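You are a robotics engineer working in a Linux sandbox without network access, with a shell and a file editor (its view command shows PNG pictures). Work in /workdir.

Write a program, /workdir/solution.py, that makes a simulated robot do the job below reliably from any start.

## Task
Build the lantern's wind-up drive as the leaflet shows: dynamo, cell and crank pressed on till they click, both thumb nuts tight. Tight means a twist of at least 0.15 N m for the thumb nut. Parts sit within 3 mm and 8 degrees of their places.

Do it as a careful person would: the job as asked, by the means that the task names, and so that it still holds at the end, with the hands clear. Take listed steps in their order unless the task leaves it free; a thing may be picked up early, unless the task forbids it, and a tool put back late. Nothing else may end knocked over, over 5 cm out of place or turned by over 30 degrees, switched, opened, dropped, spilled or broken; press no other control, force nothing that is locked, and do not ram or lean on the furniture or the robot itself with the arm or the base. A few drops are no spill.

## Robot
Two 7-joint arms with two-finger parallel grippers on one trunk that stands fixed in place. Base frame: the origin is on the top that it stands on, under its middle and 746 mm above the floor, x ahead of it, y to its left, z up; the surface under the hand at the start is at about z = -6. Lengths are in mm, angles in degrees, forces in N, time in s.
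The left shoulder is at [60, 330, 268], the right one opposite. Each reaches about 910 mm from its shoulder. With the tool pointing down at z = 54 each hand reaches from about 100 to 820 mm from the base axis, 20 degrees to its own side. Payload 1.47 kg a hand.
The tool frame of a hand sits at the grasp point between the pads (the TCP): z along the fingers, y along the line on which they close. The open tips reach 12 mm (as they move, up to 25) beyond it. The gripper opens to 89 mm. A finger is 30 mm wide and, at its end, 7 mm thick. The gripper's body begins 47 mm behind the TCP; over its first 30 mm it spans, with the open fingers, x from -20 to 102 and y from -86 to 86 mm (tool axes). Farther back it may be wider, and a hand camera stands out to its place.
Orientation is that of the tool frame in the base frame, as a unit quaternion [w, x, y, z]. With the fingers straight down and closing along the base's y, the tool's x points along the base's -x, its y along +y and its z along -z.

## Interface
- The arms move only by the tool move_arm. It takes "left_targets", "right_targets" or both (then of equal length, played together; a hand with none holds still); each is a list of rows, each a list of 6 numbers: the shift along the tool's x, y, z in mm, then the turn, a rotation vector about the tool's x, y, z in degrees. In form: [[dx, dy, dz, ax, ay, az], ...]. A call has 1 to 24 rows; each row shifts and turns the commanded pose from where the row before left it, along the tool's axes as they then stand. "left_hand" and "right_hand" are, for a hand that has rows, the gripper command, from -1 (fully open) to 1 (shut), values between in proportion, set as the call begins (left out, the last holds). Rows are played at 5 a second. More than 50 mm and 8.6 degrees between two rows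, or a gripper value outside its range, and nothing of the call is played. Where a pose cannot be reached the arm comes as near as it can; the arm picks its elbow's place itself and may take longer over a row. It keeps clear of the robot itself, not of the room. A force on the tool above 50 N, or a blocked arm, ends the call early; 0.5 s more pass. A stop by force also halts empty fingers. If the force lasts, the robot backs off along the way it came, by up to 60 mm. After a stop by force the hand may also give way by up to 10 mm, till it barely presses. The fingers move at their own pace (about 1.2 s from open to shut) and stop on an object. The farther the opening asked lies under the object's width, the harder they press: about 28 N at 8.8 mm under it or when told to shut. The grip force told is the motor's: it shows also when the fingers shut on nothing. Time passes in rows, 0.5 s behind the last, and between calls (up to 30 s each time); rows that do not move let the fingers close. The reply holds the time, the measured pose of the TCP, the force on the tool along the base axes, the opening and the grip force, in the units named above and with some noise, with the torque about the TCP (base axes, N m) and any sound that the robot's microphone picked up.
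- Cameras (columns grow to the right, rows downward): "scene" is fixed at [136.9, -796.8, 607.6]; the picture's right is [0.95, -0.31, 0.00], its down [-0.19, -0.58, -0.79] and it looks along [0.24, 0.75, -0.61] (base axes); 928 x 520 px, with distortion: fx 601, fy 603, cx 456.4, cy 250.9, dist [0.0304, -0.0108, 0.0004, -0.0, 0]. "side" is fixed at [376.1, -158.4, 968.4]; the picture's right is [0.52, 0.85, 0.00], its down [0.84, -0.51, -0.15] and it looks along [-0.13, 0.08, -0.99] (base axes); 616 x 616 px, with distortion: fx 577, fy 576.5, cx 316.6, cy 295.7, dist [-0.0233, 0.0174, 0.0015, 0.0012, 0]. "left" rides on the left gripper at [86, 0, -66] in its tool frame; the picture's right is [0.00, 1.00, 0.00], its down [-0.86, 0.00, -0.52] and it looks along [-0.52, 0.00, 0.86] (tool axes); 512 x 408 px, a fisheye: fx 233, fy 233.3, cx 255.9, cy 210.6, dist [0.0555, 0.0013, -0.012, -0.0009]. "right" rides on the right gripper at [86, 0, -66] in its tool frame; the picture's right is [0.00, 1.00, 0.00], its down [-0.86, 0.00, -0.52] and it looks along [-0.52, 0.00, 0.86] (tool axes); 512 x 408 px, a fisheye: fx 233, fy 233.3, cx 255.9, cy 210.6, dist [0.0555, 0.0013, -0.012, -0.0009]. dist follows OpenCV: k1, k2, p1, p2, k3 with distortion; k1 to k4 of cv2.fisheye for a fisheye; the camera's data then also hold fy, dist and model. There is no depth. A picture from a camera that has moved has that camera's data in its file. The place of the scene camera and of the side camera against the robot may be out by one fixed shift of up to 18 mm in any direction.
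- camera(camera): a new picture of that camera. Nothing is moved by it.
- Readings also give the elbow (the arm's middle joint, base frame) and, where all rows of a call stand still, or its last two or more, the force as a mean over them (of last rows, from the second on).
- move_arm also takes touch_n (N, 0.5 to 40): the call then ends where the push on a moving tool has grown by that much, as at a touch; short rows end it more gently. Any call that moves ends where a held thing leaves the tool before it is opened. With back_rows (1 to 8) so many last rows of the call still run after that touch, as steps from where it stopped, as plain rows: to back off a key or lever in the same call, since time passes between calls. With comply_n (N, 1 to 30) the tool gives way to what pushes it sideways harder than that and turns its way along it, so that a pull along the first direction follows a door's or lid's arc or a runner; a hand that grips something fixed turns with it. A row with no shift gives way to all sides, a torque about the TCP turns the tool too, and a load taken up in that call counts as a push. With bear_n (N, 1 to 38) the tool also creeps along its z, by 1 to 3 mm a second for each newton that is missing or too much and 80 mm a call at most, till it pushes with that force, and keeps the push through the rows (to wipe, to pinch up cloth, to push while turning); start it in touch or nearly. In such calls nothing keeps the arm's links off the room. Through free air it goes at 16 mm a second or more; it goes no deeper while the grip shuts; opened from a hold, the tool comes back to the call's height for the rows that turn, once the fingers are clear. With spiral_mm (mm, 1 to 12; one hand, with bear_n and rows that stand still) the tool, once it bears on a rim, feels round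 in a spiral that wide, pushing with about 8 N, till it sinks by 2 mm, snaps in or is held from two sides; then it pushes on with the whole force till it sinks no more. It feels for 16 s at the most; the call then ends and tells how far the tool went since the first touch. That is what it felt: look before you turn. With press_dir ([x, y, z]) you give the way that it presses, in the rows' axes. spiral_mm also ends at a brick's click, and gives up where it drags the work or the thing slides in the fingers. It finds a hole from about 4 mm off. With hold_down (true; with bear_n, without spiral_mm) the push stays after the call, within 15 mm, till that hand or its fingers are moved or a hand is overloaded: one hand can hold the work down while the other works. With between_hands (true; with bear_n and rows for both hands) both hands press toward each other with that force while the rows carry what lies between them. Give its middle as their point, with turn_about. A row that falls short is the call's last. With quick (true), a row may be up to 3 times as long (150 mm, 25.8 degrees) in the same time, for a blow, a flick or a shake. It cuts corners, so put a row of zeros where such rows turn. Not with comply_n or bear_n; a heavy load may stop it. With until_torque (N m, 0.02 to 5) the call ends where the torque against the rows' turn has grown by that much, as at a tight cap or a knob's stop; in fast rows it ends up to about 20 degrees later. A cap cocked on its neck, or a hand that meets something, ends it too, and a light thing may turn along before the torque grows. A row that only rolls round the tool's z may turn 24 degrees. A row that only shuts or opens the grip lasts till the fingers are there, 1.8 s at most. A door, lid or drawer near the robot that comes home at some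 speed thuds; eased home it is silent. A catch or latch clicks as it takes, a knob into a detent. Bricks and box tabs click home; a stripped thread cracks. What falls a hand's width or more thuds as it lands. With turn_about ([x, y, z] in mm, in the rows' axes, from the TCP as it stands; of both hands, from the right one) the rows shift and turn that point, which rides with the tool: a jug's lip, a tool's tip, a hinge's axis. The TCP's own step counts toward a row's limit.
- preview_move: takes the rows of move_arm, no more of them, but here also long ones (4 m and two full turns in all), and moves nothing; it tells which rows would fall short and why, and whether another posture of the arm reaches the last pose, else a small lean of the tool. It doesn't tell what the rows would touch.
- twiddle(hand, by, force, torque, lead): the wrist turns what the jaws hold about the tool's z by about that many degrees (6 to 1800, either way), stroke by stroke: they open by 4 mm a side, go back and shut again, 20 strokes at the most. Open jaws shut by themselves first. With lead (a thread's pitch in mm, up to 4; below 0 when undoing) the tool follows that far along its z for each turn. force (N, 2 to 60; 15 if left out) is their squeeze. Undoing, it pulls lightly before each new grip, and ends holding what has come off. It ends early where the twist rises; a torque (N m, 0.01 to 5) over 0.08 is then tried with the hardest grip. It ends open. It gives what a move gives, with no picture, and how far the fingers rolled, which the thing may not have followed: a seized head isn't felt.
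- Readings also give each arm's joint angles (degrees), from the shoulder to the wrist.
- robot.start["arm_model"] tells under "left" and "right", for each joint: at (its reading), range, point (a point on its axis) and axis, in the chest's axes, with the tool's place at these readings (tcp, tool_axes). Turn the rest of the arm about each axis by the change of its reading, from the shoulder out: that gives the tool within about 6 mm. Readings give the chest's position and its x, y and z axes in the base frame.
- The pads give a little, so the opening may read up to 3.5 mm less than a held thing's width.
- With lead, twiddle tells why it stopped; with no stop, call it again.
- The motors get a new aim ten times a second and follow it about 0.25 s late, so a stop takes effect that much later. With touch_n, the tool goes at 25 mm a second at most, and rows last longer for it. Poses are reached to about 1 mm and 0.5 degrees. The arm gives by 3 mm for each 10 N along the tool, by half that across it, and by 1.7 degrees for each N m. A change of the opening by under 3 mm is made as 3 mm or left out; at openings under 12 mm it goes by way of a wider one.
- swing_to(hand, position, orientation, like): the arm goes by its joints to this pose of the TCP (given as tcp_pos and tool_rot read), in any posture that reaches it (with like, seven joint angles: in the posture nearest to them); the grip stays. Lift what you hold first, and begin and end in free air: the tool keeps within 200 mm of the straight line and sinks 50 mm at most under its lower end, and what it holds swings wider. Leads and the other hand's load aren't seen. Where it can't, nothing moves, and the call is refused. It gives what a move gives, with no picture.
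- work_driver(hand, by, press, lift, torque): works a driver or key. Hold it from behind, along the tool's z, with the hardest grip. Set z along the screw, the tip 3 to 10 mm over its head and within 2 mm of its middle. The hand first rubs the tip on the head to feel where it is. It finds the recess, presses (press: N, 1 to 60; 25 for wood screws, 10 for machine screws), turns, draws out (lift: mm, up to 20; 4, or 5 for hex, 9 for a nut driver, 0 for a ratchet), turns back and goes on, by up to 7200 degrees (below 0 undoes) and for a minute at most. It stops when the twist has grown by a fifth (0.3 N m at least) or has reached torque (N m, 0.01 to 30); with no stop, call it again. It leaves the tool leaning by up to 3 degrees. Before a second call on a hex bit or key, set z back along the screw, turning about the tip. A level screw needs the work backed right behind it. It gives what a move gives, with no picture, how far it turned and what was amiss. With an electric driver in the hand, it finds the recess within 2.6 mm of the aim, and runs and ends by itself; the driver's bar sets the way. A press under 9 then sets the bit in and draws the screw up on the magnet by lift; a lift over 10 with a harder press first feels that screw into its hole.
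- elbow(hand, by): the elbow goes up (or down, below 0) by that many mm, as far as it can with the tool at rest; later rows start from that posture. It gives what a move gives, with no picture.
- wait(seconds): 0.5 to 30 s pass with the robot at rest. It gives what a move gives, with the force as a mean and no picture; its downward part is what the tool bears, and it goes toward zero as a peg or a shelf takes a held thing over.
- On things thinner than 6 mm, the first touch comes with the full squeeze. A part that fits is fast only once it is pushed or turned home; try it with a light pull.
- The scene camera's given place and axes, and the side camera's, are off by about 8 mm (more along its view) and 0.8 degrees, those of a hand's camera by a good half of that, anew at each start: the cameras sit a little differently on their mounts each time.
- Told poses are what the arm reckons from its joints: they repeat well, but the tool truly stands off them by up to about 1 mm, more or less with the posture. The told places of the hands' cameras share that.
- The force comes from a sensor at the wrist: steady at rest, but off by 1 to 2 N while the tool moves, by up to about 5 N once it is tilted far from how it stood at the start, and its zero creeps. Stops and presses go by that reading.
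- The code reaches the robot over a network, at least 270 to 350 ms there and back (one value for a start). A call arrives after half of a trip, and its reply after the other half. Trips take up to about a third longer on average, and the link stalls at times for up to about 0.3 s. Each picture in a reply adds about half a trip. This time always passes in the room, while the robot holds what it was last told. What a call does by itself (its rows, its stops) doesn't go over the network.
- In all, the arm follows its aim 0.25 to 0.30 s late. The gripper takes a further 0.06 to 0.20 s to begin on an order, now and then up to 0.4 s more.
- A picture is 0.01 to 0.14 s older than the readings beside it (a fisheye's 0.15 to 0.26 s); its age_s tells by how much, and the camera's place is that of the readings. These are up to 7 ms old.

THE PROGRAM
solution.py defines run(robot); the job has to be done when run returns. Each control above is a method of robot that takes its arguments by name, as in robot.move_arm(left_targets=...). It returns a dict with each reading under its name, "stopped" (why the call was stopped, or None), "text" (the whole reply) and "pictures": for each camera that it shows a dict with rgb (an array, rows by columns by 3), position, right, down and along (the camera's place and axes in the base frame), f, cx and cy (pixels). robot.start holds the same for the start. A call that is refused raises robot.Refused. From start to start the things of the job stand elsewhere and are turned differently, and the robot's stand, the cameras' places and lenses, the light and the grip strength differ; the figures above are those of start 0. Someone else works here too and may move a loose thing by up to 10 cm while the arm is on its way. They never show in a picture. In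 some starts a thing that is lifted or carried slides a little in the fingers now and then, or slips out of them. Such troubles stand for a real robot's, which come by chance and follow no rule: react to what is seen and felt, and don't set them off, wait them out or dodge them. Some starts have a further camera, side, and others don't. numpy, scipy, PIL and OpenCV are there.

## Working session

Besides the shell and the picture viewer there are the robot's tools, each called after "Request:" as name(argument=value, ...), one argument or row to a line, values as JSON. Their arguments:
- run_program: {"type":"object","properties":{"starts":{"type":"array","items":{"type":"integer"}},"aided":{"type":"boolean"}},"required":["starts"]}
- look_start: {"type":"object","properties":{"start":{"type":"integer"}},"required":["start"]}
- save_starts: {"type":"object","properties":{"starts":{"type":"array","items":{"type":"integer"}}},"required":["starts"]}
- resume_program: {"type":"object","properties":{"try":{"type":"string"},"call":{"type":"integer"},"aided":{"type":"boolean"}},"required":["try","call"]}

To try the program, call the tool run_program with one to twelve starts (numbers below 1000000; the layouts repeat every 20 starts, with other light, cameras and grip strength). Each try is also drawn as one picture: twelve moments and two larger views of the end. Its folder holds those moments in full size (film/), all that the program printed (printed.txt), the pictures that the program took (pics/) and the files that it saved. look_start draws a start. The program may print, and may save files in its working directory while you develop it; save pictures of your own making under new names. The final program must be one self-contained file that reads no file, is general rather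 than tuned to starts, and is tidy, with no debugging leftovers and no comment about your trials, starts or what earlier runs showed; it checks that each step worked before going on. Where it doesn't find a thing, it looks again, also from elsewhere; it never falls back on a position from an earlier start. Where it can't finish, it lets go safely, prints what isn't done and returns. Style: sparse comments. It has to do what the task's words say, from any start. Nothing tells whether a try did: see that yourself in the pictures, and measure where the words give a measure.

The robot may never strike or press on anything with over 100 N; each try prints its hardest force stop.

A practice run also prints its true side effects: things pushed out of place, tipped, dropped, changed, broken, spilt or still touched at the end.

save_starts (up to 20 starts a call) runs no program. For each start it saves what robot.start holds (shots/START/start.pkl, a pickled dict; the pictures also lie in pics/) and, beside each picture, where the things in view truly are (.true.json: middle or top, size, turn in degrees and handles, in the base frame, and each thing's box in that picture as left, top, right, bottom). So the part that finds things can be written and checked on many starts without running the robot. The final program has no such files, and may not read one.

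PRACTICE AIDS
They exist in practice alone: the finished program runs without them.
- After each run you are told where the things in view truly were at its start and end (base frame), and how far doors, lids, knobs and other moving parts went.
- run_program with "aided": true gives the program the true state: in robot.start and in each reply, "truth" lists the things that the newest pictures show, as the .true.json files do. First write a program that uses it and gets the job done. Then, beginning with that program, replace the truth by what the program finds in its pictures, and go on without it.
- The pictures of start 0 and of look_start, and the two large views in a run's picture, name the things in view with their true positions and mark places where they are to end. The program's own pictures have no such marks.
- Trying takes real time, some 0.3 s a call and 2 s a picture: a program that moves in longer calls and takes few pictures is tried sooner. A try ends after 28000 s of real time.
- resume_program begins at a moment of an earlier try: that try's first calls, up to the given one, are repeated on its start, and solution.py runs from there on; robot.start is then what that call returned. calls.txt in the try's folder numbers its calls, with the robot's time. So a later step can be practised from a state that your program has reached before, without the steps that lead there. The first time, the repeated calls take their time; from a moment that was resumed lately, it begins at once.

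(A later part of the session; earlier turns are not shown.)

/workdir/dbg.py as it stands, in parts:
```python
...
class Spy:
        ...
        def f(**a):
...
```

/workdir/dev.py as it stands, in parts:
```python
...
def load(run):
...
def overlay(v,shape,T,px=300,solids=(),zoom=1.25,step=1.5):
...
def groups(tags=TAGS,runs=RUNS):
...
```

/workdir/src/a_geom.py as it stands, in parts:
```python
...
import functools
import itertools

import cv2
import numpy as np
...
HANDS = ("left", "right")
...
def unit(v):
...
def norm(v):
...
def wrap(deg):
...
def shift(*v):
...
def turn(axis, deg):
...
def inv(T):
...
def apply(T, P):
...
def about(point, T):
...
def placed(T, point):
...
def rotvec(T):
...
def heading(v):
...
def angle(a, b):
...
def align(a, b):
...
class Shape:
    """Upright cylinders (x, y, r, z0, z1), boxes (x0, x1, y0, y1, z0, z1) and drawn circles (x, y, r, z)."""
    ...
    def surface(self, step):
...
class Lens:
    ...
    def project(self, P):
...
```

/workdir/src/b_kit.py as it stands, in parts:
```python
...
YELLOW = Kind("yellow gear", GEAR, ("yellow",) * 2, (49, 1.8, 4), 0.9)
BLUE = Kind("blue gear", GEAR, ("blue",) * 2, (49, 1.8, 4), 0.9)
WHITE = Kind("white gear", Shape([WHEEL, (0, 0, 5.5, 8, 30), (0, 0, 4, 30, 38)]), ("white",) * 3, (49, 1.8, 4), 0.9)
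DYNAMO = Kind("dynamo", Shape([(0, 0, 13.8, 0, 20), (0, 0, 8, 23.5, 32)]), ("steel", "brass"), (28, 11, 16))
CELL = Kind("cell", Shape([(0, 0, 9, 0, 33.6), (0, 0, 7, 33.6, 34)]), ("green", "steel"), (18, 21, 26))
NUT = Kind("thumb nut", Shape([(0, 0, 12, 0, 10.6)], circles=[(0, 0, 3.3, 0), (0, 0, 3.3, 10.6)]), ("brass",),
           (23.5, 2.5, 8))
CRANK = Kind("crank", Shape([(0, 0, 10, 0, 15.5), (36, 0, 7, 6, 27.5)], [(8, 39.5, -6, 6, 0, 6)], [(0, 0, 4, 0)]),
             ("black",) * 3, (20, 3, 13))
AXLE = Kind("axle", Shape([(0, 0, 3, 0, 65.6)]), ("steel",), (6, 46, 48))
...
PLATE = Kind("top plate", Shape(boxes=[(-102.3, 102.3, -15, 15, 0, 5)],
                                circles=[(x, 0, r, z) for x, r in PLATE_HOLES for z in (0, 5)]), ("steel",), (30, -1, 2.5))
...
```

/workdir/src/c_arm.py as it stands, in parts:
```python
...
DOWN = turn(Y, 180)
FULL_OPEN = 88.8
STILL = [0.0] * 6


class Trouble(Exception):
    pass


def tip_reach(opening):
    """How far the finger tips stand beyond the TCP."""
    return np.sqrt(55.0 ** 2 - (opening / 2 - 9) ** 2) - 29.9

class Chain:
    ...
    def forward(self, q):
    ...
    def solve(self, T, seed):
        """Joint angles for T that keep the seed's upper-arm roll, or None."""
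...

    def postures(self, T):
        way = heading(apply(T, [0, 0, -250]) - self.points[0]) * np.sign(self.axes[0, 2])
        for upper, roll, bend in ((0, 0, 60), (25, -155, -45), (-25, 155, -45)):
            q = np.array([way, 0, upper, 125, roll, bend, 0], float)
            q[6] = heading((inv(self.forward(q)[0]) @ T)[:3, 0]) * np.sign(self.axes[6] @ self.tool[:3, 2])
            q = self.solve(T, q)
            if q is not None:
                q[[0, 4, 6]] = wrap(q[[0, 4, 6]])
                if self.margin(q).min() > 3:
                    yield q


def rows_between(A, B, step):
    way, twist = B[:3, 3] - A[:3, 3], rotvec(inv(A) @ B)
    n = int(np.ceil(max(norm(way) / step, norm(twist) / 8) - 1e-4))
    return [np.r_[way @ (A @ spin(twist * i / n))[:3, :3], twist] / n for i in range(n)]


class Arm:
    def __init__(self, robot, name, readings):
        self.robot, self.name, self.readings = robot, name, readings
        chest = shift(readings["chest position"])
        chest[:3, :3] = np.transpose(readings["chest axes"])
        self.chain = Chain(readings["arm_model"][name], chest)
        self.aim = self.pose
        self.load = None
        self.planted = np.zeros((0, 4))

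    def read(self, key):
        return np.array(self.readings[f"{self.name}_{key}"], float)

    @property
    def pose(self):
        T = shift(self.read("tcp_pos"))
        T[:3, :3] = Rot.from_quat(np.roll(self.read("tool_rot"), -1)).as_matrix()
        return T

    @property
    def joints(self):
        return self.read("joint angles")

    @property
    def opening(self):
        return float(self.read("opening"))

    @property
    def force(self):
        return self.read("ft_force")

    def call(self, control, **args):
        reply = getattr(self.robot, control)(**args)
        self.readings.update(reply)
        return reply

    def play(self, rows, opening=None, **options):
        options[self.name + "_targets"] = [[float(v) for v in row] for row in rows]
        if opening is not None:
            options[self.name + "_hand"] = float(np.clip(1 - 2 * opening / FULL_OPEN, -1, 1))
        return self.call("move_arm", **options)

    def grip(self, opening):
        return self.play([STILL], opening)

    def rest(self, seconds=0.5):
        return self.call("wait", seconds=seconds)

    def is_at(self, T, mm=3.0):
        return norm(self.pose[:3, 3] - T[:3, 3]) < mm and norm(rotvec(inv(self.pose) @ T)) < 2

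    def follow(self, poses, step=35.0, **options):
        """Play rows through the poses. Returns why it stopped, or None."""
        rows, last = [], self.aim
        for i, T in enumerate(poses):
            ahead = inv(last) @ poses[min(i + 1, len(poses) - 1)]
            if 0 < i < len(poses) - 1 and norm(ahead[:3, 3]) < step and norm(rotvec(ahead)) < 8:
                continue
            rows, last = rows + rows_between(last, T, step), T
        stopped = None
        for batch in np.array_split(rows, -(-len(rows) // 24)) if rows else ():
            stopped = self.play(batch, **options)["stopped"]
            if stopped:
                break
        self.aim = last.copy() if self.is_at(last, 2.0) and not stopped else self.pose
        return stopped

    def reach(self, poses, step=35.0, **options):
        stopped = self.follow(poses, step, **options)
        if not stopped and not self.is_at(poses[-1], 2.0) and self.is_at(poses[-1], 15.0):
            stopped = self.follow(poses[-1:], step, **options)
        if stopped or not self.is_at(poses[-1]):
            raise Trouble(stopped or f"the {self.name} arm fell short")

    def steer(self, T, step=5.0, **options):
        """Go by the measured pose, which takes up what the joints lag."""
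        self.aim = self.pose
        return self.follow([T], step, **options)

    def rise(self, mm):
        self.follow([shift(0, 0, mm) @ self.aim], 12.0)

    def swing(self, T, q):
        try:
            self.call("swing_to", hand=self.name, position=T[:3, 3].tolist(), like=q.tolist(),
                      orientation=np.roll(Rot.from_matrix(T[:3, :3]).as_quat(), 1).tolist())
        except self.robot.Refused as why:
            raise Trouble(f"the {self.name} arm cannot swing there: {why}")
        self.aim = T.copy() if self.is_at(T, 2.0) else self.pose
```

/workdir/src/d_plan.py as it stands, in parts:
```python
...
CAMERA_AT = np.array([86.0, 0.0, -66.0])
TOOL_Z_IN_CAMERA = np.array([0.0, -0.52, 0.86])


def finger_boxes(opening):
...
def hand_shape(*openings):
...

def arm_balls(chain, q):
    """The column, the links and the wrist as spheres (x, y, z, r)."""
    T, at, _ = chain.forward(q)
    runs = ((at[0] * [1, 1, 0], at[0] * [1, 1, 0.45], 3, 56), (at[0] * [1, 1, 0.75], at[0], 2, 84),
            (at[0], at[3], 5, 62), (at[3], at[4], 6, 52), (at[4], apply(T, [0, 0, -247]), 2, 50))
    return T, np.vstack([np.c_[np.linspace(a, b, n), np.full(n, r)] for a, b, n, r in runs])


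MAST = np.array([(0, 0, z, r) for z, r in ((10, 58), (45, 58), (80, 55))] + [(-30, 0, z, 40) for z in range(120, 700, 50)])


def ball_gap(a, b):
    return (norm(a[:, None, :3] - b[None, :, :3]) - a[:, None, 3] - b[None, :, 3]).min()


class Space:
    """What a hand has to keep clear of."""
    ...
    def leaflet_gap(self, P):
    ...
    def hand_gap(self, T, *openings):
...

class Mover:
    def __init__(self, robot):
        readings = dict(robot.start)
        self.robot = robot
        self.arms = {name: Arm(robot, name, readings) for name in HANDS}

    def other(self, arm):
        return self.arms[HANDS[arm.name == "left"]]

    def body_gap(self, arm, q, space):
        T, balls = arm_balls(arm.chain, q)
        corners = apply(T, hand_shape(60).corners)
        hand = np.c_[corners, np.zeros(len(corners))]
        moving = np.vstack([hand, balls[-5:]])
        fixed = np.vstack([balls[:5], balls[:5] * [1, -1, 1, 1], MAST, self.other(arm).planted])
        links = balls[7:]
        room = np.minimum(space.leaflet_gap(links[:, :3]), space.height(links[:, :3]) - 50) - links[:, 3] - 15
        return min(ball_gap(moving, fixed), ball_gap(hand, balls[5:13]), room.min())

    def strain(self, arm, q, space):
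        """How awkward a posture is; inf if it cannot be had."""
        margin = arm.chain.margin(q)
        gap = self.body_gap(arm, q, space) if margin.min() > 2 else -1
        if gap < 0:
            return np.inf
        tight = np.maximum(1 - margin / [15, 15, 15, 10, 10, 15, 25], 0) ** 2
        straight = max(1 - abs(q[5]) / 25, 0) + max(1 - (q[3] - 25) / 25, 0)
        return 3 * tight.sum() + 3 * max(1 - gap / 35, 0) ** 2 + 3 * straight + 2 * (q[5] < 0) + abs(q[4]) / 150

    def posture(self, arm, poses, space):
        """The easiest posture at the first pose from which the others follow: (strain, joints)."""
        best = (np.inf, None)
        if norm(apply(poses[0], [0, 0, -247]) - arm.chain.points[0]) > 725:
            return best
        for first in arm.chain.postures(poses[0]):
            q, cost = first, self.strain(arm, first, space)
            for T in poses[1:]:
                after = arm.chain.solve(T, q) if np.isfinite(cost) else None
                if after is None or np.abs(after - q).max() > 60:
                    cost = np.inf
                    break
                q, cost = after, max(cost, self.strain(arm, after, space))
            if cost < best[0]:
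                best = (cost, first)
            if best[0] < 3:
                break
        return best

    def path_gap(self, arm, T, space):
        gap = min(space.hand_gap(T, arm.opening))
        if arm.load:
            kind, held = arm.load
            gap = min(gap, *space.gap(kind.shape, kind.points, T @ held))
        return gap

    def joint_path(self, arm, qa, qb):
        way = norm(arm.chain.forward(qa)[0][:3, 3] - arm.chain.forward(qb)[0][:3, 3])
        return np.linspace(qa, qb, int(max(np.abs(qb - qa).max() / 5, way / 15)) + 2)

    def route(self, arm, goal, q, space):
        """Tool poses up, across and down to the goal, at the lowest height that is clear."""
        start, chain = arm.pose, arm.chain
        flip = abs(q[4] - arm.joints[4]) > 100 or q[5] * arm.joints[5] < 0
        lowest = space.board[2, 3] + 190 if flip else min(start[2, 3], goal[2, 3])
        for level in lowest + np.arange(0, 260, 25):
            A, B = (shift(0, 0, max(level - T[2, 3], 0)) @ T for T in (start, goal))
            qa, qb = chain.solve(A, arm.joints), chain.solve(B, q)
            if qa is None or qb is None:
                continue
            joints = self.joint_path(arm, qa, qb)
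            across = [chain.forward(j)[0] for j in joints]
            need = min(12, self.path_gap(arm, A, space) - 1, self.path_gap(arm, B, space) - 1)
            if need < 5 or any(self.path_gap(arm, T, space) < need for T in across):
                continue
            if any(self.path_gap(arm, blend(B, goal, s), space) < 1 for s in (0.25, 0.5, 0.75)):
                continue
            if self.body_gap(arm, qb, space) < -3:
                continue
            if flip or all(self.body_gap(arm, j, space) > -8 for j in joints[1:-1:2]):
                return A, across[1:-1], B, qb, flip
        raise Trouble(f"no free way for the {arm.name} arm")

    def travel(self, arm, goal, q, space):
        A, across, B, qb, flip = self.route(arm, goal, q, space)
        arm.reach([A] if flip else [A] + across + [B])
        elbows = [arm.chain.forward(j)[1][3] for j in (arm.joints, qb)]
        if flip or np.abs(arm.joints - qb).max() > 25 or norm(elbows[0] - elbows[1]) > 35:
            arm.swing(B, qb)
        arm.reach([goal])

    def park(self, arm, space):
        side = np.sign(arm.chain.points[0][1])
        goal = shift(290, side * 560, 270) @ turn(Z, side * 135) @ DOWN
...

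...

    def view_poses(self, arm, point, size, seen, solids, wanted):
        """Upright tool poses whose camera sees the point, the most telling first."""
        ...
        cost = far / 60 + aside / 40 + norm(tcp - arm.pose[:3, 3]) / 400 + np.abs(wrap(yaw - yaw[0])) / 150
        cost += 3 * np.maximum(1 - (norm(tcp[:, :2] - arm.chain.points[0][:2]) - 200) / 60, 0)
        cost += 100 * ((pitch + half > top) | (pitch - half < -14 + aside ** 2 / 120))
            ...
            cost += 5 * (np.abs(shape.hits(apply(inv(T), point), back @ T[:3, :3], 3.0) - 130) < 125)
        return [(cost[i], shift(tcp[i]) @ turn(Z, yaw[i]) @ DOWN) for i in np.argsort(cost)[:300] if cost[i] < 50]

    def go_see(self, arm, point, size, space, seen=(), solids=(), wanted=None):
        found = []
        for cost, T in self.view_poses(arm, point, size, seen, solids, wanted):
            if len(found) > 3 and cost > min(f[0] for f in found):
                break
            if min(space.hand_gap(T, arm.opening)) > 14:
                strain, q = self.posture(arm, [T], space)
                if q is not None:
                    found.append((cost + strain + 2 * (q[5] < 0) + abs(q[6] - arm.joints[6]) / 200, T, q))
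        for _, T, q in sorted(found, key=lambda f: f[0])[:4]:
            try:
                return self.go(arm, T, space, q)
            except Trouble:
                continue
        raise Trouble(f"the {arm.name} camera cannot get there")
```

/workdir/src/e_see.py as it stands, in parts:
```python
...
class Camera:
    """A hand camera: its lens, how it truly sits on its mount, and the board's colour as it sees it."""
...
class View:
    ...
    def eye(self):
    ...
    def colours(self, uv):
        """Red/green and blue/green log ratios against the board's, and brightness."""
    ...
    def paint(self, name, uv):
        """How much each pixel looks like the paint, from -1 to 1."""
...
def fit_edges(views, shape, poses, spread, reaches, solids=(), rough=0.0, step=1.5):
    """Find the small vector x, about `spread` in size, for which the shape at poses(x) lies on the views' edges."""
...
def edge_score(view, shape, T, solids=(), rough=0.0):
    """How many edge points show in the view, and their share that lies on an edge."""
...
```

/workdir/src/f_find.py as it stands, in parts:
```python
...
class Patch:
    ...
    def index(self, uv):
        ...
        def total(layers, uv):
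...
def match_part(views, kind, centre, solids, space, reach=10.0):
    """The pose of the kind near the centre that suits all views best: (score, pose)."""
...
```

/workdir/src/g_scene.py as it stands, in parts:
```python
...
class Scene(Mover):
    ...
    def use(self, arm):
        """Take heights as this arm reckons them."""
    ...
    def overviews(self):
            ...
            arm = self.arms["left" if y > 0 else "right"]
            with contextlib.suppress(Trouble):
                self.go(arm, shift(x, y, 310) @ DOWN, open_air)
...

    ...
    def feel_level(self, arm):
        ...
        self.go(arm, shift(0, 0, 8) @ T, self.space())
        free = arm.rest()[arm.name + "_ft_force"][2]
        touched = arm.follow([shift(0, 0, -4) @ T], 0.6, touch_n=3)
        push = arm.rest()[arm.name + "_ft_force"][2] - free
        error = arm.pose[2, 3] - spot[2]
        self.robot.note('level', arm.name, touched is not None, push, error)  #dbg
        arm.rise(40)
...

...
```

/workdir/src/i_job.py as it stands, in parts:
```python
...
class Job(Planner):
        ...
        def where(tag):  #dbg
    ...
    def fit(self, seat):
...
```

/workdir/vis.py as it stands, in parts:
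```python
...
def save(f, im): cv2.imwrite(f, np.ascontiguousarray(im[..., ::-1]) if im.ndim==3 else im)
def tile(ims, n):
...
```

View /workdir/runs/009_start3/film.png

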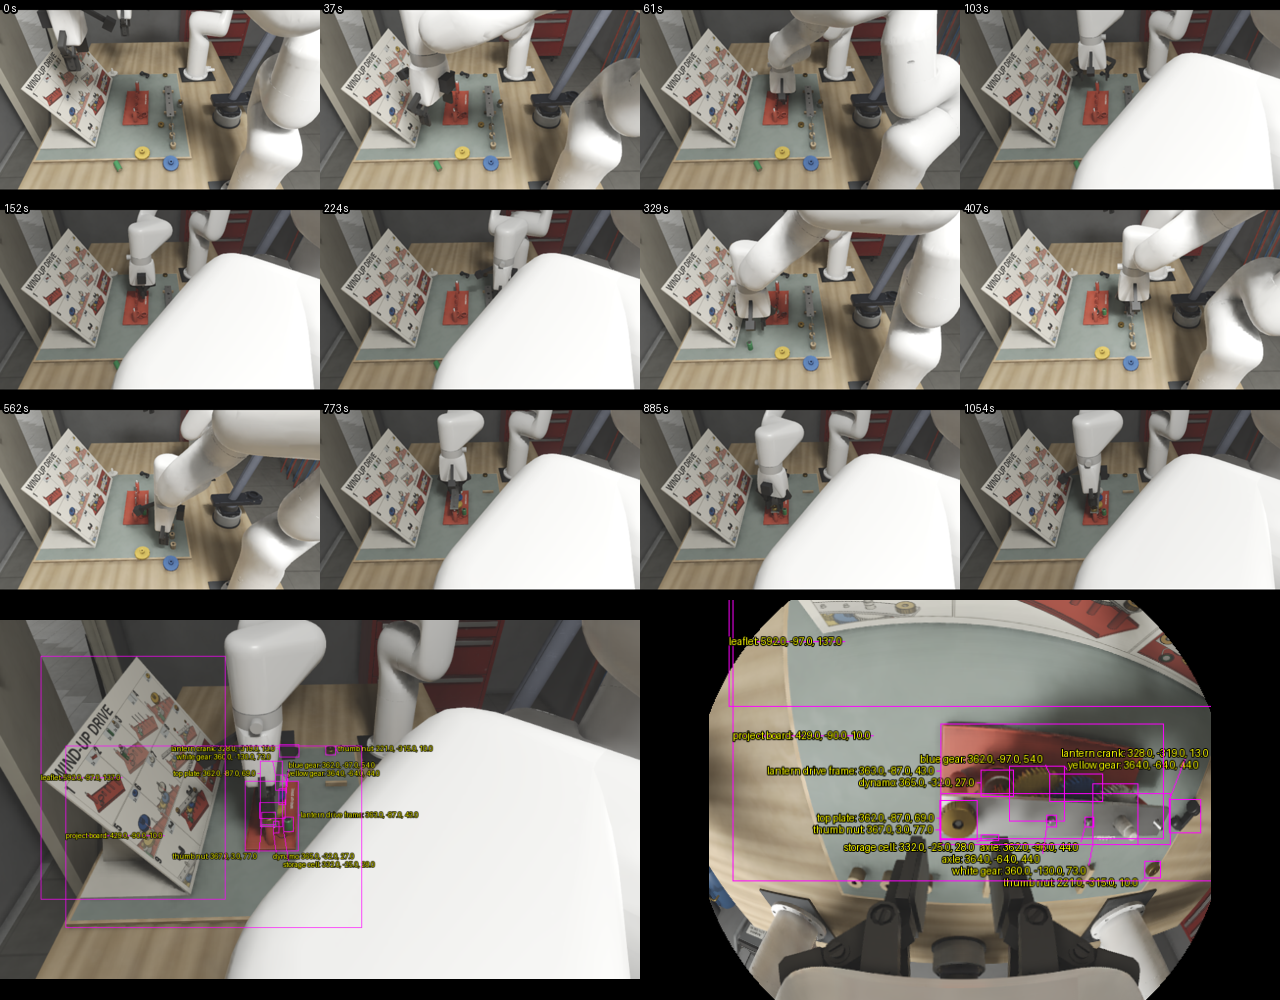

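```bash
cd /workdir
cp -r src src_v1 && python3 - <<'E'
import re
p='src/c_arm.py'; s=open(p).read()
s=s.replace('''class Trouble(Exception):
    pass
''','''class Trouble(Exception):
    pass


class NoWay(Trouble):
    """A move was found impossible before it began."""
''')
a=s.index('    def postures(self, T):'); b=s.index('def rows_between')
s=s[:a]+'''    def posture(self, T):
        """Joint angles for T with the elbow up, or None."""
        way = heading(apply(T, WRIST) - self.points[0]) * np.sign(self.axes[0, 2])
        q = np.array([way, 0, 0, 125, 0, 60, 0], float)
        q[6] = heading((inv(self.forward(q)[0]) @ T)[:3, 0]) * np.sign(self.axes[6] @ self.tool[:3, 2])
        q = self.solve(T, q)
        return None if q is None else np.where([1, 0, 0, 0, 1, 0, 1], wrap(q), q)


'''+s[b:]
s=s.replace('STILL = [0.0] * 6\n','STILL = [0.0] * 6\nWRIST = (0, 0, -247)\n')
a=s.index('class Arm:')
s=s[:a]+'''class Arm:
    def __init__(self, robot, name, readings, sounds):
        self.robot, self.name, self.readings, self.sounds = robot, name, readings, sounds
        chest = shift(readings["chest position"])
        chest[:3, :3] = np.transpose(readings["chest axes"])
        self.chain = Chain(readings["arm_model"][name], chest)
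        self.shoulder = self.chain.points[0]
        self.aim = self.pose
        self.load = None

    def read(self, key):
        return np.array(self.readings[f"{self.name}_{key}"], float)

    @property
    def pose(self):
        T = shift(self.read("tcp_pos"))
        T[:3, :3] = Rot.from_quat(np.roll(self.read("tool_rot"), -1)).as_matrix()
        return T

    @property
    def joints(self):
        return self.read("joint angles")

    @property
    def opening(self):
        return float(self.read("opening"))

    def call(self, control, **args):
        try:
            reply = getattr(self.robot, control)(**args)
        except self.robot.Refused as why:
            raise Trouble(f"{control} was refused: {why}")
        self.readings.update(reply)
        for line in re.findall("^heard:(.*)", reply["text"], re.M):
            self.sounds += re.findall("[a-z]+", line)
        if self.load and self.opening < 0.6 * self.load.width:
            raise Trouble(f"the {self.load.thing.kind.name} slipped out")
        return reply

    def play(self, rows, opening=None, control="move_arm", **options):
        options[self.name + "_targets"] = [[float(v) for v in row] for row in rows]
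        if opening is not None:
            options[self.name + "_hand"] = float(np.clip(1 - 2 * opening / FULL_OPEN, -1, 1))
        return self.call(control, **options)

    def grip(self, opening):
        self.play([STILL], opening)

    def rest(self):
        self.call("wait", seconds=0.5)

    def is_at(self, T, mm=3.0):
        return norm(self.pose[:3, 3] - T[:3, 3]) < mm and norm(rotvec(inv(self.pose) @ T)) < 2

    def can_follow(self, poses):
        poses = [self.aim] + thinned(self.aim, poses, 90, 25)
        steps = [inv(A) @ B for A, B in zip(poses, poses[1:25])]
        return "short" not in self.play([np.r_[T[:3, 3], rotvec(T)] for T in steps], control="preview_move")["text"]

    def follow(self, poses, step=35.0, **options):
        """Play rows through the poses. Returns why it stopped, or None."""
        poses, stopped = [self.aim] + thinned(self.aim, poses, step, 8), None
        rows = [row for A, B in zip(poses, poses[1:]) for row in rows_between(A, B, step)]
        for batch in np.array_split(rows, -(-len(rows) // 24)) if rows else ():
            stopped = self.play(batch, **options)["stopped"]
            if stopped or "out of reach" in self.readings["text"]:
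                break
        self.aim = poses[-1].copy() if self.is_at(poses[-1], 2.0) and not stopped else self.pose
        return stopped

    def reach(self, poses):
        stopped = self.follow(poses)
        if not stopped and not self.is_at(poses[-1], 2.0) and self.is_at(poses[-1], 15.0):
            stopped = self.follow(poses[-1:])
        if stopped or not self.is_at(poses[-1]):
            raise Trouble(stopped or f"the {self.name} arm fell short")

    def steer(self, T, step=5.0, **options):
        """Go by the measured pose, which takes up what the joints lag."""
        self.aim = self.pose
        return self.follow([T], step, **options)

    def rise(self, mm, step=12.0, **options):
        return self.follow([shift(0, 0, mm) @ self.aim], step, **options)

    def push(self, force, **options):
        """Bear straight down for a moment, then ease off."""
        self.play([STILL] * 6, bear_n=force, press_dir=(-self.pose[2, :3]).tolist(), **options)
        self.aim = self.pose
        self.rise(0.4 * max(self.read("ft_force")[2], 0))
        self.aim = self.pose
'''
s=s.replace('''def rows_between''','''def thinned(start, poses, mm, degrees):
    """Leave out the poses that lie on the way between two near ones."""
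    kept = [start]
    for T, after in zip(poses, poses[1:]):
        a, b = inv(kept[-1]) @ T, inv(kept[-1]) @ after
        detour = norm(a[:3, 3]) + norm(b[:3, 3] - a[:3, 3]) - norm(b[:3, 3])
        if detour > mm / 60 or norm(b[:3, 3]) > mm or norm(rotvec(b)) > degrees:
            kept.append(T)
    return kept[1:] + poses[-1:]


def rows_between''')
open(p,'w').write(s)

p='src/a_geom.py'; s=open(p).read()
s=s.replace('import itertools\n','import itertools\nimport re\n'); open(p,'w').write(s)

p='src/d_plan.py'; s=open(p).read()
a=s.index('def arm_balls'); b=s.index('def ball_gap')
s=s[:a]+'''def arm_balls(chain, q):
    """The column, the shoulder, the links and the wrist as spheres (x, y, z, r)."""
    T, at, _ = chain.forward(q)
    runs = ((at[0] * [1, 1, 0], at[0] * [1, 1, 0.45], 3, 66), (at[0] * [1, 1, 0.75], at[0], 2, 84),
            (at[0], at[3], 5, 62), (at[3], at[4], 6, 52), (at[4], apply(T, WRIST), 2, 50))
    return T, np.vstack([np.c_[np.linspace(a, b, n), np.full(n, r)] for a, b, n, r in runs])


MAST = np.array([(0, 0, z, r) for z, r in ((10, 56), (45, 56), (75, 50))] + [(-30, 0, z, 35) for z in range(120, 700, 50)])
OTHER_ARM_BERTH = np.outer([0, 0, 5, 25, 42], [0, 0, 0, 1])


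'''+s[b:]
a=s.index('class Mover:'); b=s.index('    def view_poses')
s=s[:a]+'''class Mover:
    def __init__(self, robot):
        readings = dict(robot.start)
        self.robot, self.sounds = robot, []
        self.arms = {name: Arm(robot, name, readings, self.sounds) for name in HANDS}

    def other(self, arm):
        return self.arms[HANDS[arm.name == "left"]]

    def body_gap(self, arm, q, space):
        T, balls = arm_balls(arm.chain, q)
        corners = apply(T, hand_shape(60).corners)
        hand = np.c_[corners, np.zeros(len(corners))]
        moving = np.vstack([hand, balls[-5:]])
        fixed = np.vstack([balls[:5], balls[:5] * [1, -1, 1, 1] + OTHER_ARM_BERTH, MAST])
        links = balls[7:]
        room = np.minimum(space.leaflet_gap(links[:, :3]), space.height(links[:, :3]) - 30) - links[:, 3] - 15
        return min(ball_gap(moving, fixed), ball_gap(hand, balls[5:13]), room.min())

    def strain(self, arm, q, space):
        """How awkward a posture is; inf if it cannot be had."""
        margin = arm.chain.margin(q)
        gap = self.body_gap(arm, q, space) if margin.min() > 2 and q[5] > 5 else -1
        if gap < 0:
            return np.inf
        tight = np.maximum(1 - margin / [15, 15, 15, 10, 10, 15, 25], 0) ** 2
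        straight = max(1 - q[5] / 25, 0) + max(1 - (q[3] - 25) / 25, 0)
        return 3 * tight.sum() + 4 * max(1 - gap / 35, 0) ** 2 + 3 * straight + abs(q[4]) / 150

    def posture(self, arm, poses, space):
        """The joints at the first pose, and the worst strain on the way through the others: (strain, joints)."""
        first = arm.chain.posture(poses[0]) if norm(apply(poses[0], WRIST) - arm.shoulder) < 725 else None
        q, worst = first, 0.0
        for T in poses:
            q = None if q is None else arm.chain.solve(T, q)
            worst = np.inf if q is None else max(worst, self.strain(arm, q, space))
            if np.isinf(worst):
                return worst, None
        return worst, first

    def path_gaps(self, arm, T, space):
        """Least distance of the hand and its load from the things, and from the ground."""
        gaps = space.hand_gap(T, arm.opening)
        if arm.load:
            kind = arm.load.thing.kind
            gaps = np.minimum(gaps, space.gap(kind.shape, kind.points, T @ arm.load.held))
        return np.array(gaps)

    def perches(self, arm, T, q, space):
        """Clear places straight above T: (height, pose, joints)."""
        found = []
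        for up in range(0, 280, 20):
            above = shift(0, 0, up) @ T
            q, (things, ground) = arm.chain.solve(above, q), self.path_gaps(arm, above, space)
            if q is None or found and (things < 1 or self.body_gap(arm, q, space) < -15):
                break
            if things > 9 and ground > HEADROOM:
                found.append((up, above, q))
        return found

    def routes(self, arm, goal, q, space):
        """Tool poses up, across and down to the goal, the lowest ways first."""
        def crossing(qa, qb, mm):
            poses = []
            for joints in np.linspace(qa, qb, int(max(np.abs(qb - qa).max() / 5, mm / 15)) + 2)[1:-1]:
                poses.append(arm.chain.forward(joints)[0])
                if (self.path_gaps(arm, poses[-1], space) < [9, HEADROOM - 4]).any() or self.body_gap(arm, joints, space) < -15:
                    return None
            return poses

        pairs = itertools.product(self.perches(arm, arm.pose, arm.joints, space), self.perches(arm, goal, q, space))
        above = -1
        for (a, A, qa), (b, B, qb) in sorted(pairs, key=lambda p: p[0][0] + p[1][0] + 0.3 * abs(p[0][1] - p[1][1])[2, 3]):
            across = crossing(qa, qb, norm(A[:3, 3] - B[:3, 3])) if a + b > above else None
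            if across is not None:
                above = a + b + 60
                yield [A] + across + [B, goal]

    def travel(self, arm, goal, space, q=None, then=()):
        """Go to the goal if the robot agrees that it, and the poses to follow, can be reached."""
        q = self.posture(arm, [goal], space)[1] if q is None else q
        for poses in itertools.islice(self.routes(arm, goal, q, space), 2) if q is not None else ():
            if arm.can_follow(poses + [*then, shift(0, 0, 30) @ goal]):
                return arm.reach(poses)
        raise NoWay(f"no free way for the {arm.name} arm")

    def park(self, arm, space):
        side = np.sign(arm.shoulder[1])
        if side * arm.pose[1, 3] < 540 or arm.pose[2, 3] < 250:
            self.travel(arm, shift(290, side * 560, 270) @ turn(Z, side * 135) @ DOWN, space)

    def go(self, arm, goal, space, q=None, then=()):
        self.park(self.other(arm), space)
        self.travel(arm, goal, space, q, then)

    def back_off(self, arm, space):
        """Lift the hand into free air, round whatever part of the robot is over it."""
        arm.aim = arm.pose
        lift = shift(0, 0, max(space.board[2, 3] + 190 - arm.aim[2, 3], 0))
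        for far, way in [(0, 0), *itertools.product((25, 60, 120), (0, 45, -45, 90, -90, 180))]:
            aside = shift(far * (turn(Z, way)[:3, 0] + 0.2 * Z)) @ arm.aim
            if (not far or self.path_gaps(arm, aside, space).min() > 3) and arm.can_follow([aside, lift @ aside]):
                arm.follow([aside, lift @ aside], 12.0)
                break
        if abs(arm.joints[2]) > 25:
            arm.call("elbow", hand=arm.name, by=200)

'''+s[b:]
s=s.replace('arm.chain.points[0][:2]','arm.shoulder[:2]')
s=s.replace('TOOL_Z_IN_CAMERA = np.array([0.0, -0.52, 0.86])\n','TOOL_Z_IN_CAMERA = np.array([0.0, -0.52, 0.86])\nHEADROOM = 42.0\n')
a=s.index('    def go_see')
s=s[:a]+'''    def go_see(self, arm, point, size, space, seen=(), solids=(), wanted=None):
        found = []
        for cost, T in self.view_poses(arm, point, size, seen, solids, wanted):
            if len(found) > 7 and cost > min(f[0] for f in found):
                break
            if (self.path_gaps(arm, T, space) > [14, HEADROOM - 4]).all():
                strain, q = self.posture(arm, [T], space)
                if q is not None:
                    found.append((cost + strain + abs(q[6] - arm.joints[6]) / 200, T, q))
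        for _, T, q in sorted(found, key=lambda f: f[0])[:8]:
            with contextlib.suppress(NoWay):
                return self.go(arm, T, space, q)
        raise NoWay(f"the {arm.name} camera cannot get there")
'''
s=s.replace('np.argsort(cost)[:300]','np.argsort(cost)[:600]')
open(p,'w').write(s)
E
cat > src/h_grasp.py <<'E'


# ---------------------------------------------------------------- grasps

class Grasp:
    """A tool pose in a part's axes, with the place between the pads that it closes on."""

    def __init__(self, cost, tool, point, width):
        self.cost, self.tool, self.point, self.width = cost, tool, np.array(point, float), width
        self.lean = angle(tool[:3, 2], -Z)


class Stance:
    """How an arm stands over a tool pose: posture, finger opening and the height it comes down from."""

    def __init__(self, cost, tool, joints, opening, rise):
        self.cost, self.tool, self.joints, self.opening, self.rise = cost, tool, joints, opening, rise
        self.hover = shift(0, 0, rise) @ tool


class Plan:
    """A pick, and stances at the part's seat (direct) or at a free spot to set it down."""

    def __init__(self, arm, grasp, pick, places, direct, extra=0.0):
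        def bother(place):
            return place.cost + np.abs(place.joints - pick.joints).max() / 250

        self.arm, self.grasp, self.pick, self.places, self.direct = arm, grasp, pick, sorted(places, key=bother), direct
        self.cost = grasp.cost + pick.cost + bother(self.places[0]) + extra


def cheapest_first(options):
    return sorted(filter(None, options), key=lambda option: option.cost)


def top_grasps(thing):
    """Grasps across an upright part; a leaning hand takes it with the low corner of its pads."""
    kind = thing.kind
    level = heading(thing.pose[2, :3]) if kind.round and thing.tilt > 1 else 0
    for yaw, lean, higher in itertools.product(range(0, 360, 15 if kind.round else 180), range(-30, 31, 10), (0, 1.2, 2.6)):
        aside = np.clip(0.5 * lean, -8, 8)
        height = kind.tips + higher + (15 - abs(aside)) * np.sin(np.radians(abs(lean)))
        tool = shift(0, 0, height) @ turn(Z, level + yaw) @ DOWN @ turn(Y, lean) @ shift(aside, 0, -tip_reach(kind.width))
        slope = abs((thing.pose @ tool)[2, 1])
        yield Grasp(12 * slope + higher + abs(lean) / 10 + bool(lean), tool, Z * min(height + 4, kind.height), kind.width)


def slanted_grasps(thing, space):
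    """Grasps with the pads upright and the hand leaning about them, each as deep as the ground allows."""
    kind, pose = thing.kind, thing.pose
    if kind is CRANK:
        holds = [(X, [16.5, 0, kind.waist], 53), (Z, [0, 0, 7.7], 15.5), (Y, [0, 0, 9], 20)]
    elif kind is PLATE:
        holds = [(Y, kind.middle, 30), (Z, kind.middle, 5)]
    else:
        yaws = heading(pose[2, :3]) + np.arange(0, 180, 45 if abs(pose[2, 2]) > 0.9 else 180)
        holds = [(turn(Z, yaw)[:3, 1], [0, 0, kind.waist], kind.width) for yaw in yaws] + [(Z, kind.middle, kind.height)]
    for (axis, point, width), sign in itertools.product(holds, (1, -1)):
        y = sign * pose[:3, :3] @ axis
        if abs(y[2]) > 0.55:
            continue
        R = np.eye(4)
        x = unit(np.cross(Z, y))
        R[:3, :3] = np.stack([x, y, np.cross(x, y)], 1)
        pads = Shape(boxes=finger_boxes(width)[:2] + finger_boxes(width + 8)[:2]).surface(8.0)
        for lean, aside in itertools.product((0, -20, 20, -33, 33, -45, 45, -57, 57, -66, 66), range(-10, 11, 2)):
            tool = placed(R @ turn(Y, lean), apply(pose, point)) @ shift(-aside, 0, -tip_reach(width))
            depths = np.arange(1.5, 12.1, 0.5)
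            depths = depths[space.height(apply(tool, pads + depths[:, None, None] * Z)).min(1) > 1.2]
            if len(depths):
                cost = 10 * abs(y[2]) + 12 / min(depths[-1], 15 - abs(aside)) + (lean / 60) ** 4 - 1
                yield Grasp(cost, inv(pose) @ tool @ shift(0, 0, depths[-1]), point, width)


def stand_ups(thing, grasp):
    """Attitudes in which the grasp can let go of the part over the origin: (cost, pose)."""
    kind, tool = thing.kind, thing.pose @ grasp.tool
    y = unit(tool[:3, 1] * [1, 1, 0])
    level = placed(align(tool[:3, 1], y) @ thing.pose, 0)
    tilt = heading([level[2, 2], np.cross(Z, level[:3, 2]) @ y])
    if abs(grasp.tool[2, 1]) > 0.5:
        ways = [(20.0, align(level[:3, 0], level[:3, 0] * [1, 1, 0]) @ level if not kind.round else level)]
    else:
        topple = np.degrees(np.arctan2(kind.width, kind.height))
        lefts = [(0, 0.0), (0.3 * topple, 50 / topple), (0.6 * topple, 130 / topple), (0.9 * topple, 12.0)]
        ways = [(cost, turn(y, sign * left - tilt) @ level) for left, cost in lefts + [(90, 20.0)] * (abs(tilt) > 60)
                for sign in (1, -1) if left <= abs(tilt) + 10 and (sign * tilt >= 0 or abs(tilt) > 150)]
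    corners = hand_shape(int(grasp.width), int(grasp.width) + 10).corners
    for cost, T in ways:
        T = shift(*-apply(T, kind.middle)[:2], -apply(T, kind.points)[:, 2].min()) @ T
        lean = angle((T @ grasp.tool)[:3, 2], -Z)
        fall = max(1.6 - apply(T @ grasp.tool, corners)[:, 2].min(), 0)
        if lean < 72 and fall < 9:
            yield cost + 0.5 * fall + (lean / 60) ** 4, shift(0, 0, fall) @ T


class Planner(Scene):
    def stance(self, arm, T, width, space, slacks, rise):
        for slack in slacks:
            gaps = [space.hand_gap(T, width, width + slack)]
            if min(gaps[0]) > 0.85:
                gaps += [space.hand_gap(shift(0, 0, up) @ T, width, width + slack) for up in np.linspace(0, rise, 4)[1:]]
            if np.min(gaps) > 0.85:
                strain, joints = self.posture(arm, [shift(0, 0, rise) @ T, T], space)
                cost = strain + 0.4 * (slacks[0] - slack) + 0.4 * max(6 - min(gaps)[0], 0)
                return None if joints is None else Stance(cost, T, joints, width + slack, rise)
        return None

    def pick_stance(self, arm, thing, grasp, space):
        T = thing.pose @ grasp.tool
        low = apply(T, hand_shape(int(grasp.width)).corners)[:, 2].min()
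        rise = apply(thing.pose, thing.kind.points)[:, 2].max() - low + 12
        return self.stance(arm, T, grasp.width, space, (14, 9, 5), rise)

    def seat_stances(self, arm, seat, grasp, space):
        home, kind = self.frame @ seat.pose, seat.kind
        rise = next(up for up in np.arange(seat.depth + 9, 400, 2)
                    if all(space.gap(kind.shape, kind.points, shift(0, 0, z) @ home)[0] > 0.9 for z in (up - 8, up)))
        return cheapest_first(self.stance(arm, home @ turn(Z, yaw) @ grasp.tool, grasp.width, space, (9, 6), rise)
                              for yaw in range(0, 360, 15 if kind.round else 360))

    def direct_plans(self, arm, thing, seat):
        kind, space, plans, places = thing.kind, self.space(thing), [], {}
        grasps = top_grasps(thing) if thing.tilt < 33 else slanted_grasps(thing, space) if kind in (AXLE, PLATE) else ()
        for grasp in cheapest_first(grasps):
            if len(plans) > 5 and grasp.cost + 0.5 > min(plan.cost - plan.places[0].cost for plan in plans):
                break
            pick = grasp.lean < (1 if kind is NUT else 60) and self.pick_stance(arm, thing, grasp, space)
            alike = tuple(grasp.tool[2].round(2)) if kind.round else grasp
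            if pick and alike not in places:
                places[alike] = self.seat_stances(arm, seat, grasp, space)
            if pick and places[alike]:
                plans.append(Plan(arm, grasp, pick, places[alike], True))
        return plans

    def free_spots(self, thing, space):
        spots = apply(self.board, list(itertools.product(range(-215, 216, 43), range(-160, 81, 40), [0])))
        room = np.array([norm(space.points[:, :2] - spot[:2]).min() for spot in spots]) - thing.kind.radius
        cost = np.maximum(45 - room, 0) / 10 + norm(spots - thing.centre) / 400 + np.maximum(290 - spots[:, 0], 0) / 50
        return [(cost[i], spots[i]) for i in np.argsort(cost)[:8] if room[i] > 8]

    def regrasp_plans(self, arm, thing):
        """Ways to stand the part up on a free spot of the board."""
        space, plans, picks, tried = self.space(thing), [], {}, 0
        spots = self.free_spots(thing, space)
        grasps = [*(top_grasps(thing) if thing.tilt < 33 else ()), *(slanted_grasps(thing, space) if thing.tilt > 5 else ())]
        ways = [(grasp.cost + cost, grasp, T) for grasp in grasps for cost, T in stand_ups(thing, grasp)
                if thing.kind is not AXLE or abs(T[2, 2]) < 0.01]
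        for cost, grasp, T in sorted(ways, key=lambda way: way[0]):
            bar = sorted([plan.cost for plan in plans] + [np.inf] * 3)[2]
            if cost + 1.5 > bar or tried > 16:
                break
            if grasp not in picks:
                picks[grasp] = self.pick_stance(arm, thing, grasp, space)
            if not picks[grasp] or cost + picks[grasp].cost + 1.5 > bar:
                continue
            tried, places = tried + 1, []
            for far, spot in spots:
                if len(places) > 2 and far + 1 > min(place.cost for place in places):
                    break
                for place in cheapest_first(
                        self.stance(arm, shift(spot) @ turn(Z, yaw) @ T @ grasp.tool, grasp.width, space, (10,),
                                    thing.kind.height + 15) for yaw in range(0, 360, 30)):
                    place.cost += far
                    places.append(place)
            if places:
                plans.append(Plan(arm, grasp, picks[grasp], places, False, cost - grasp.cost + 4))
        return plans

    def plans(self, thing, seat, arms):
        """Ways to bring the part nearer to its seat, the best first; the first arm is preferred."""
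        plans = []
        for direct, (rank, arm) in itertools.product((True, False), enumerate(arms)):
            if not plans or plans[0].cost > (2 if direct else 7) + 2 * rank:
                self.use(arm)
                for plan in self.direct_plans(arm, thing, seat) if direct else self.regrasp_plans(arm, thing):
                    plan.cost += 1.5 * rank
                    plans = cheapest_first(plans + [plan])
        return plans
E
python3 - <<'E'
p='/workdir/src/g_scene.py'; s=open(p).read()
s=s.replace("arm.chain.points[0][:2]","arm.shoulder[:2]").replace("arm.chain.points[0]","arm.shoulder")
s=s.replace("contextlib.suppress(Trouble)","contextlib.suppress(NoWay)")
s=s.replace('''        free = arm.rest()[arm.name + "_ft_force"][2]
''','').replace('''        push = arm.rest()[arm.name + "_ft_force"][2] - free
''','        arm.rest()\n').replace("touched is not None, push, error","touched is not None, error")
open(p,'w').write(s)
E
```

```text
(no output)
```

```bash
cd /workdir && cat > /tmp/s.py <<'E'
exec(open('dev.py').read())
KINDS={k.name:k for k in (YELLOW,BLUE,WHITE,DYNAMO,CELL,NUT,CRANK,AXLE,PLATE)}
ims=[]
def votes(views,T):
    disc = np.array([(x, y, 0) for x in (-3, 0, 3) for y in (-3, 0, 3)]); out=[]
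    for view in views:
        facing = unit(view.eye - apply(T,CELL.middle)) @ T[:3,2]
        end = apply(T, disc + Z * CELL.height * (facing > 0))
        facing = unit(view.eye - end[4]) @ T[:3,2]
        r,b,l=view.colours(view.project(end))
        out.append((facing, view.paint("green", view.project(end)).mean(), r.mean(), b.mean(), l.mean()))
    return np.array(out)
for r,k,g in groups({'cell':CELL}):
    sp=Space(g[0].F,np.zeros((0,3)))
    s,T=match_part(g,CELL,np.array(g[0].c,float),[],sp)
    print(r,round(s,2),' | '.join(str(v) for v in votes(g,T) if abs(v[0])>0.15))
E
python3 - < /tmp/s.py
```

```text
005_start0 0.79 [ 0.43 -1.    0.18 -0.16 64.39]
005_start2 0.87 [-0.44  1.   -0.2  -0.17 46.67] | [-0.42  1.   -0.2  -0.17 46.24]
006_start4 0.94 [ 0.24 -1.    0.17 -0.14 77.82] | [-0.47  0.12 -0.12 -0.09 39.97]
006_start9 0.88 [  0.24  -1.     0.16  -0.16 111.1 ] | [ 0.46 -1.    0.16 -0.18 89.17]
006_start13 0.93 [-0.6   0.97 -0.17 -0.15 44.39]
006_start17 0.82 [ 0.33 -1.    0.03 -0.02 60.01] | [ 0.29 -0.86 -0.02 -0.05 68.52]
006_start18 0.93 [-0.6   1.   -0.4  -0.39 72.61]
006_start19 0.97 [-0.29  1.   -0.29 -0.22 82.04] | [ 0.17 -1.    0.1  -0.09 57.1 ]
```

```bash
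cd /workdir && cat >> src/f_find.py <<'E'


def capped(views, T):
    """The cell's pose, turned end for end if its silver cap shows at the other end."""
    disc, wrong = np.array(list(itertools.product((-3, 0, 3), (-3, 0, 3), [0]))), 0
    for view, end in itertools.product(views, (0, 1)):
        P, side = apply(T, disc + end * CELL.height * Z), 2 * end - 1
        wrong += side * max(side * unit(view.eye - P[4]) @ T[:3, 2] - 0.15, 0) * view.paint("green", view.project(P)).mean()
    return T @ about(CELL.middle, turn(X, 180)) if wrong > 0 else T


def fit_held(view, kind, held, point):
    """Where a part now sits between the pads that closed on the point: (score, pose in tool axes)."""
    def settled(start, spread, reaches):
        def pose(x):
            return shift(x[:3] + start) @ about(point, turn(Y, x[3])) @ held

        T = pose(fit_edges([view], kind.shape, lambda x: [view.tool @ pose(x)], spread, reaches, (), kind.rough, 1.0))
        return edge_score(view, kind.shape, view.tool @ T, (), kind.rough)[1], T

    firm = settled(0 * Z, (0.3, 0.3, 0.03, 0.1), (3, 2, 1.5, 1.5))
    slid = max((settled(np.array([x, 0, z]), (2, 0.3, 2, 3), (6, 4, 3, 2, 1.5))
                for x, z in itertools.product((-4, 0, 4), (0, 4, 9))), key=lambda fit: fit[0])
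    return slid if slid[0] > 1.25 * firm[0] + 0.04 else firm
E
cat >> dev.py <<'E'
KINDS={k.name:k for k in (YELLOW,BLUE,WHITE,DYNAMO,CELL,NUT,CRANK,AXLE,PLATE)}
def kept(pat,by=''):
    for f in sorted(glob.glob(f'/workdir/runs/{pat}.pkl')):
        d=pickle.load(open(f,'rb'))
        if by not in d['by']: continue
        c=Camera(d['pic']); c.fix=d['fix']; c.board_tint=d['tint']
        v=View(d['pic'],c,d['tool'],d['opening']); v.d=d; v.f=f[14:-4]
        yield v
E
cat > /tmp/s.py <<'E'
exec(open('dev.py').read())
for v in kept('007*/k*','mount'):
    if not v.d['load']: continue
    kind=KINDS[v.d['load'][0]]; held=v.d['load'][1]; p=apply(held,Z*(kind.tips+4))
    out=[]
    for dz,dx,pt in ((0,0,0),(-2,0,0),(-5,1,0),(-3,-2,8)):
        H=shift(dx,0,dz)@about(p,turn(Y,pt))@held
        s,T=fit_held(v,kind,H,p+[dx,0,dz]); e=(T-held)[:3,3]
        out.append(f'{s:.2f} {e[0]:5.1f}{e[2]:5.1f}{rotvec(T@inv(held))[1]:5.1f}')
    print(f'{v.f:18s}{kind.name:12s}',' | '.join(out))
E
time python3 - < /tmp/s.py
```

```text
007_start0/k0081  dynamo       0.30  -0.1 -0.0  0.0 | 0.34   0.4 -2.0 -0.0 | 0.43   3.1 -5.7 -4.8 | 0.40   1.8 -2.2  2.1
007_start0/k0151  cell         0.58  -5.3  6.9  2.2 | 0.59  -4.2  6.1  2.7 | 0.56  -2.9  4.9  2.7 | 0.56  -2.8  5.5  4.1
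007_start0/k0179  axle         0.19   0.0  0.0 -0.0 | 0.22   0.0 -2.0  0.0 | 0.21   1.0 -5.0 -0.0 | 0.25  -1.7  1.8  4.6
007_start0/k0208  axle         0.38   6.0  3.5  2.0 | 0.36   4.3  6.8  0.2 | 0.38   5.8  4.0  0.5 | 0.44   9.5 -2.3  7.3
007_start0/k0238  axle         0.37   0.0  0.0 -0.0 | 0.39   0.0 -2.0  0.0 | 0.39   1.0 -5.0  0.0 | 0.42  -1.2  5.6  6.3
007_start0/k0266  yellow gear  0.40  -0.2 -0.0 -0.0 | 0.47   3.8 -3.6  1.3 | 0.47   4.3 -4.0  1.6 | 0.47   4.0 -3.7  1.9
007_start0/k0296  blue gear    0.48   0.3  0.0  0.0 | 0.50   1.8 -1.3  1.2 | 0.50   1.7 -1.3  1.2 | 0.50   1.5 -1.0  1.2
007_start18/k0088 dynamo       0.30  -0.0  0.0 -0.0 | 0.26   0.2 -2.0 -0.0 | 0.32  -1.5  1.4 -2.3 | 0.31   1.1 -0.1  4.6
007_start3/k0087  dynamo       0.32  -0.1 -0.0  0.0 | 0.36  -0.1 -2.0  0.0 | 0.43   1.9 -5.4 -4.9 | 0.37  -0.0 -1.0  2.9
007_start3/k0140  cell         0.64  -2.9  4.3  4.3 | 0.65  -2.4  3.7  4.0 | 0.63  -1.8  2.9  3.5 | 0.64  -2.1  3.6  4.7
007_start3/k0171  axle         0.51  -0.0  0.0 -0.0 | 0.52   0.0 -2.0  0.0 | 0.53   1.0 -5.0 -0.0 | 0.42   4.9 -3.5  8.0
007_start3/k0199  axle         0.50   0.1  0.0  0.0 | 0.49   0.0 -2.0  0.0 | 0.44   1.0 -5.0  0.0 | 0.47   4.9 -3.5  8.0
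007_start3/k0228  axle         0.46  -0.0 -0.0 -0.0 | 0.45  -0.0 -2.0 -0.0 | 0.42   1.0 -5.0  0.0 | 0.52   3.5  4.8 10.8
007_start3/k0254  yellow gear  0.45  -0.4 -0.0 -0.0 | 0.36   0.6 -2.0 -0.0 | 0.47   2.0 -2.3  1.0 | 0.47   2.7 -2.9  1.8
007_start3/k0285  blue gear    0.41  -0.1 -0.0  0.0 | 0.56   3.5 -2.5  4.8 | 0.56   3.5 -2.6  4.6 | 0.55   3.6 -2.2  5.9
007_start3/k0315  white gear   0.57  -0.0 -0.0 -0.0 | 0.50   0.8 -2.0 -0.0 | 0.60   1.3 -1.6  0.3 | 0.60   1.6 -1.7  0.7
007_start3/k0345  top plate    0.70   0.1 -0.0 -0.0 | 0.73   0.0 -0.6 -0.1 | 0.73   0.0 -0.6 -0.1 | 0.73   0.0 -0.6 -0.1
007_start3/k0372  thumb nut    0.58   0.1  0.0  0.0 | 0.67  -0.2  0.6  2.2 | 0.66  -0.2  0.6  2.3 | 0.67   0.3  0.3  3.8
007_start9/k0082  dynamo       0.25   1.4  0.3  2.2 | 0.25   2.2 -0.7  2.0 | 0.25   2.3 -0.7  2.2 | 0.24   1.1  2.3  5.8
007_start9/k0134  cell         0.42  -0.1 -0.0 -0.0 | 0.42   2.0 -3.2 -1.7 | 0.42   0.5 -1.1 -0.7 | 0.41   1.4 -1.8 -0.1
007_start9/k0169  axle         0.47  -0.0 -0.0  0.0 | 0.48   0.0 -2.0 -0.0 | 0.52   1.0 -5.0  0.0 | 0.42   5.0 -3.5  8.0
007_start9/k0200  axle         0.54  -0.0 -0.0 -0.0 | 0.50   0.0 -2.0  0.0 | 0.50   1.0 -5.0 -0.0 | 0.63   3.7  6.0 10.0
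007_start9/k0230  axle         0.40   0.0  0.0  0.0 | 0.40   0.0 -2.0  0.0 | 0.44   1.0 -5.0 -0.0 | 0.32   5.0 -3.5  8.0
007_start9/k0260  yellow gear  0.50  -0.2 -0.0  0.0 | 0.51   1.3 -1.4  1.2 | 0.52   1.3 -1.5  1.2 | 0.50   2.3 -2.4  2.2
007_start9/k0292  blue gear    0.54   0.2  0.0  0.0 | 0.57   1.6 -1.0  1.3 | 0.57   2.2 -1.5  1.6 | 0.57   1.8 -1.1  1.6
real	0m16.267s
user	0m15.500s
sys	0m0.159s
```

```bash
cd /workdir && cat > /tmp/s.py <<'E'
exec(open('dev.py').read())
ims=[]
for v in kept('007_start[03]/k*','mount'):
    if not v.d['load'] or v.d['n'] not in (81,151,179,266,171,345,372,315): continue
    kind=KINDS[v.d['load'][0]]; held=v.d['load'][1]
    ims.append(overlay(v,kind.shape,v.tool@held,290,zoom=1.5))
save('pics/a.png',tile(ims,4))
E
python3 - < /tmp/s.py
```

```text
(no output)
```

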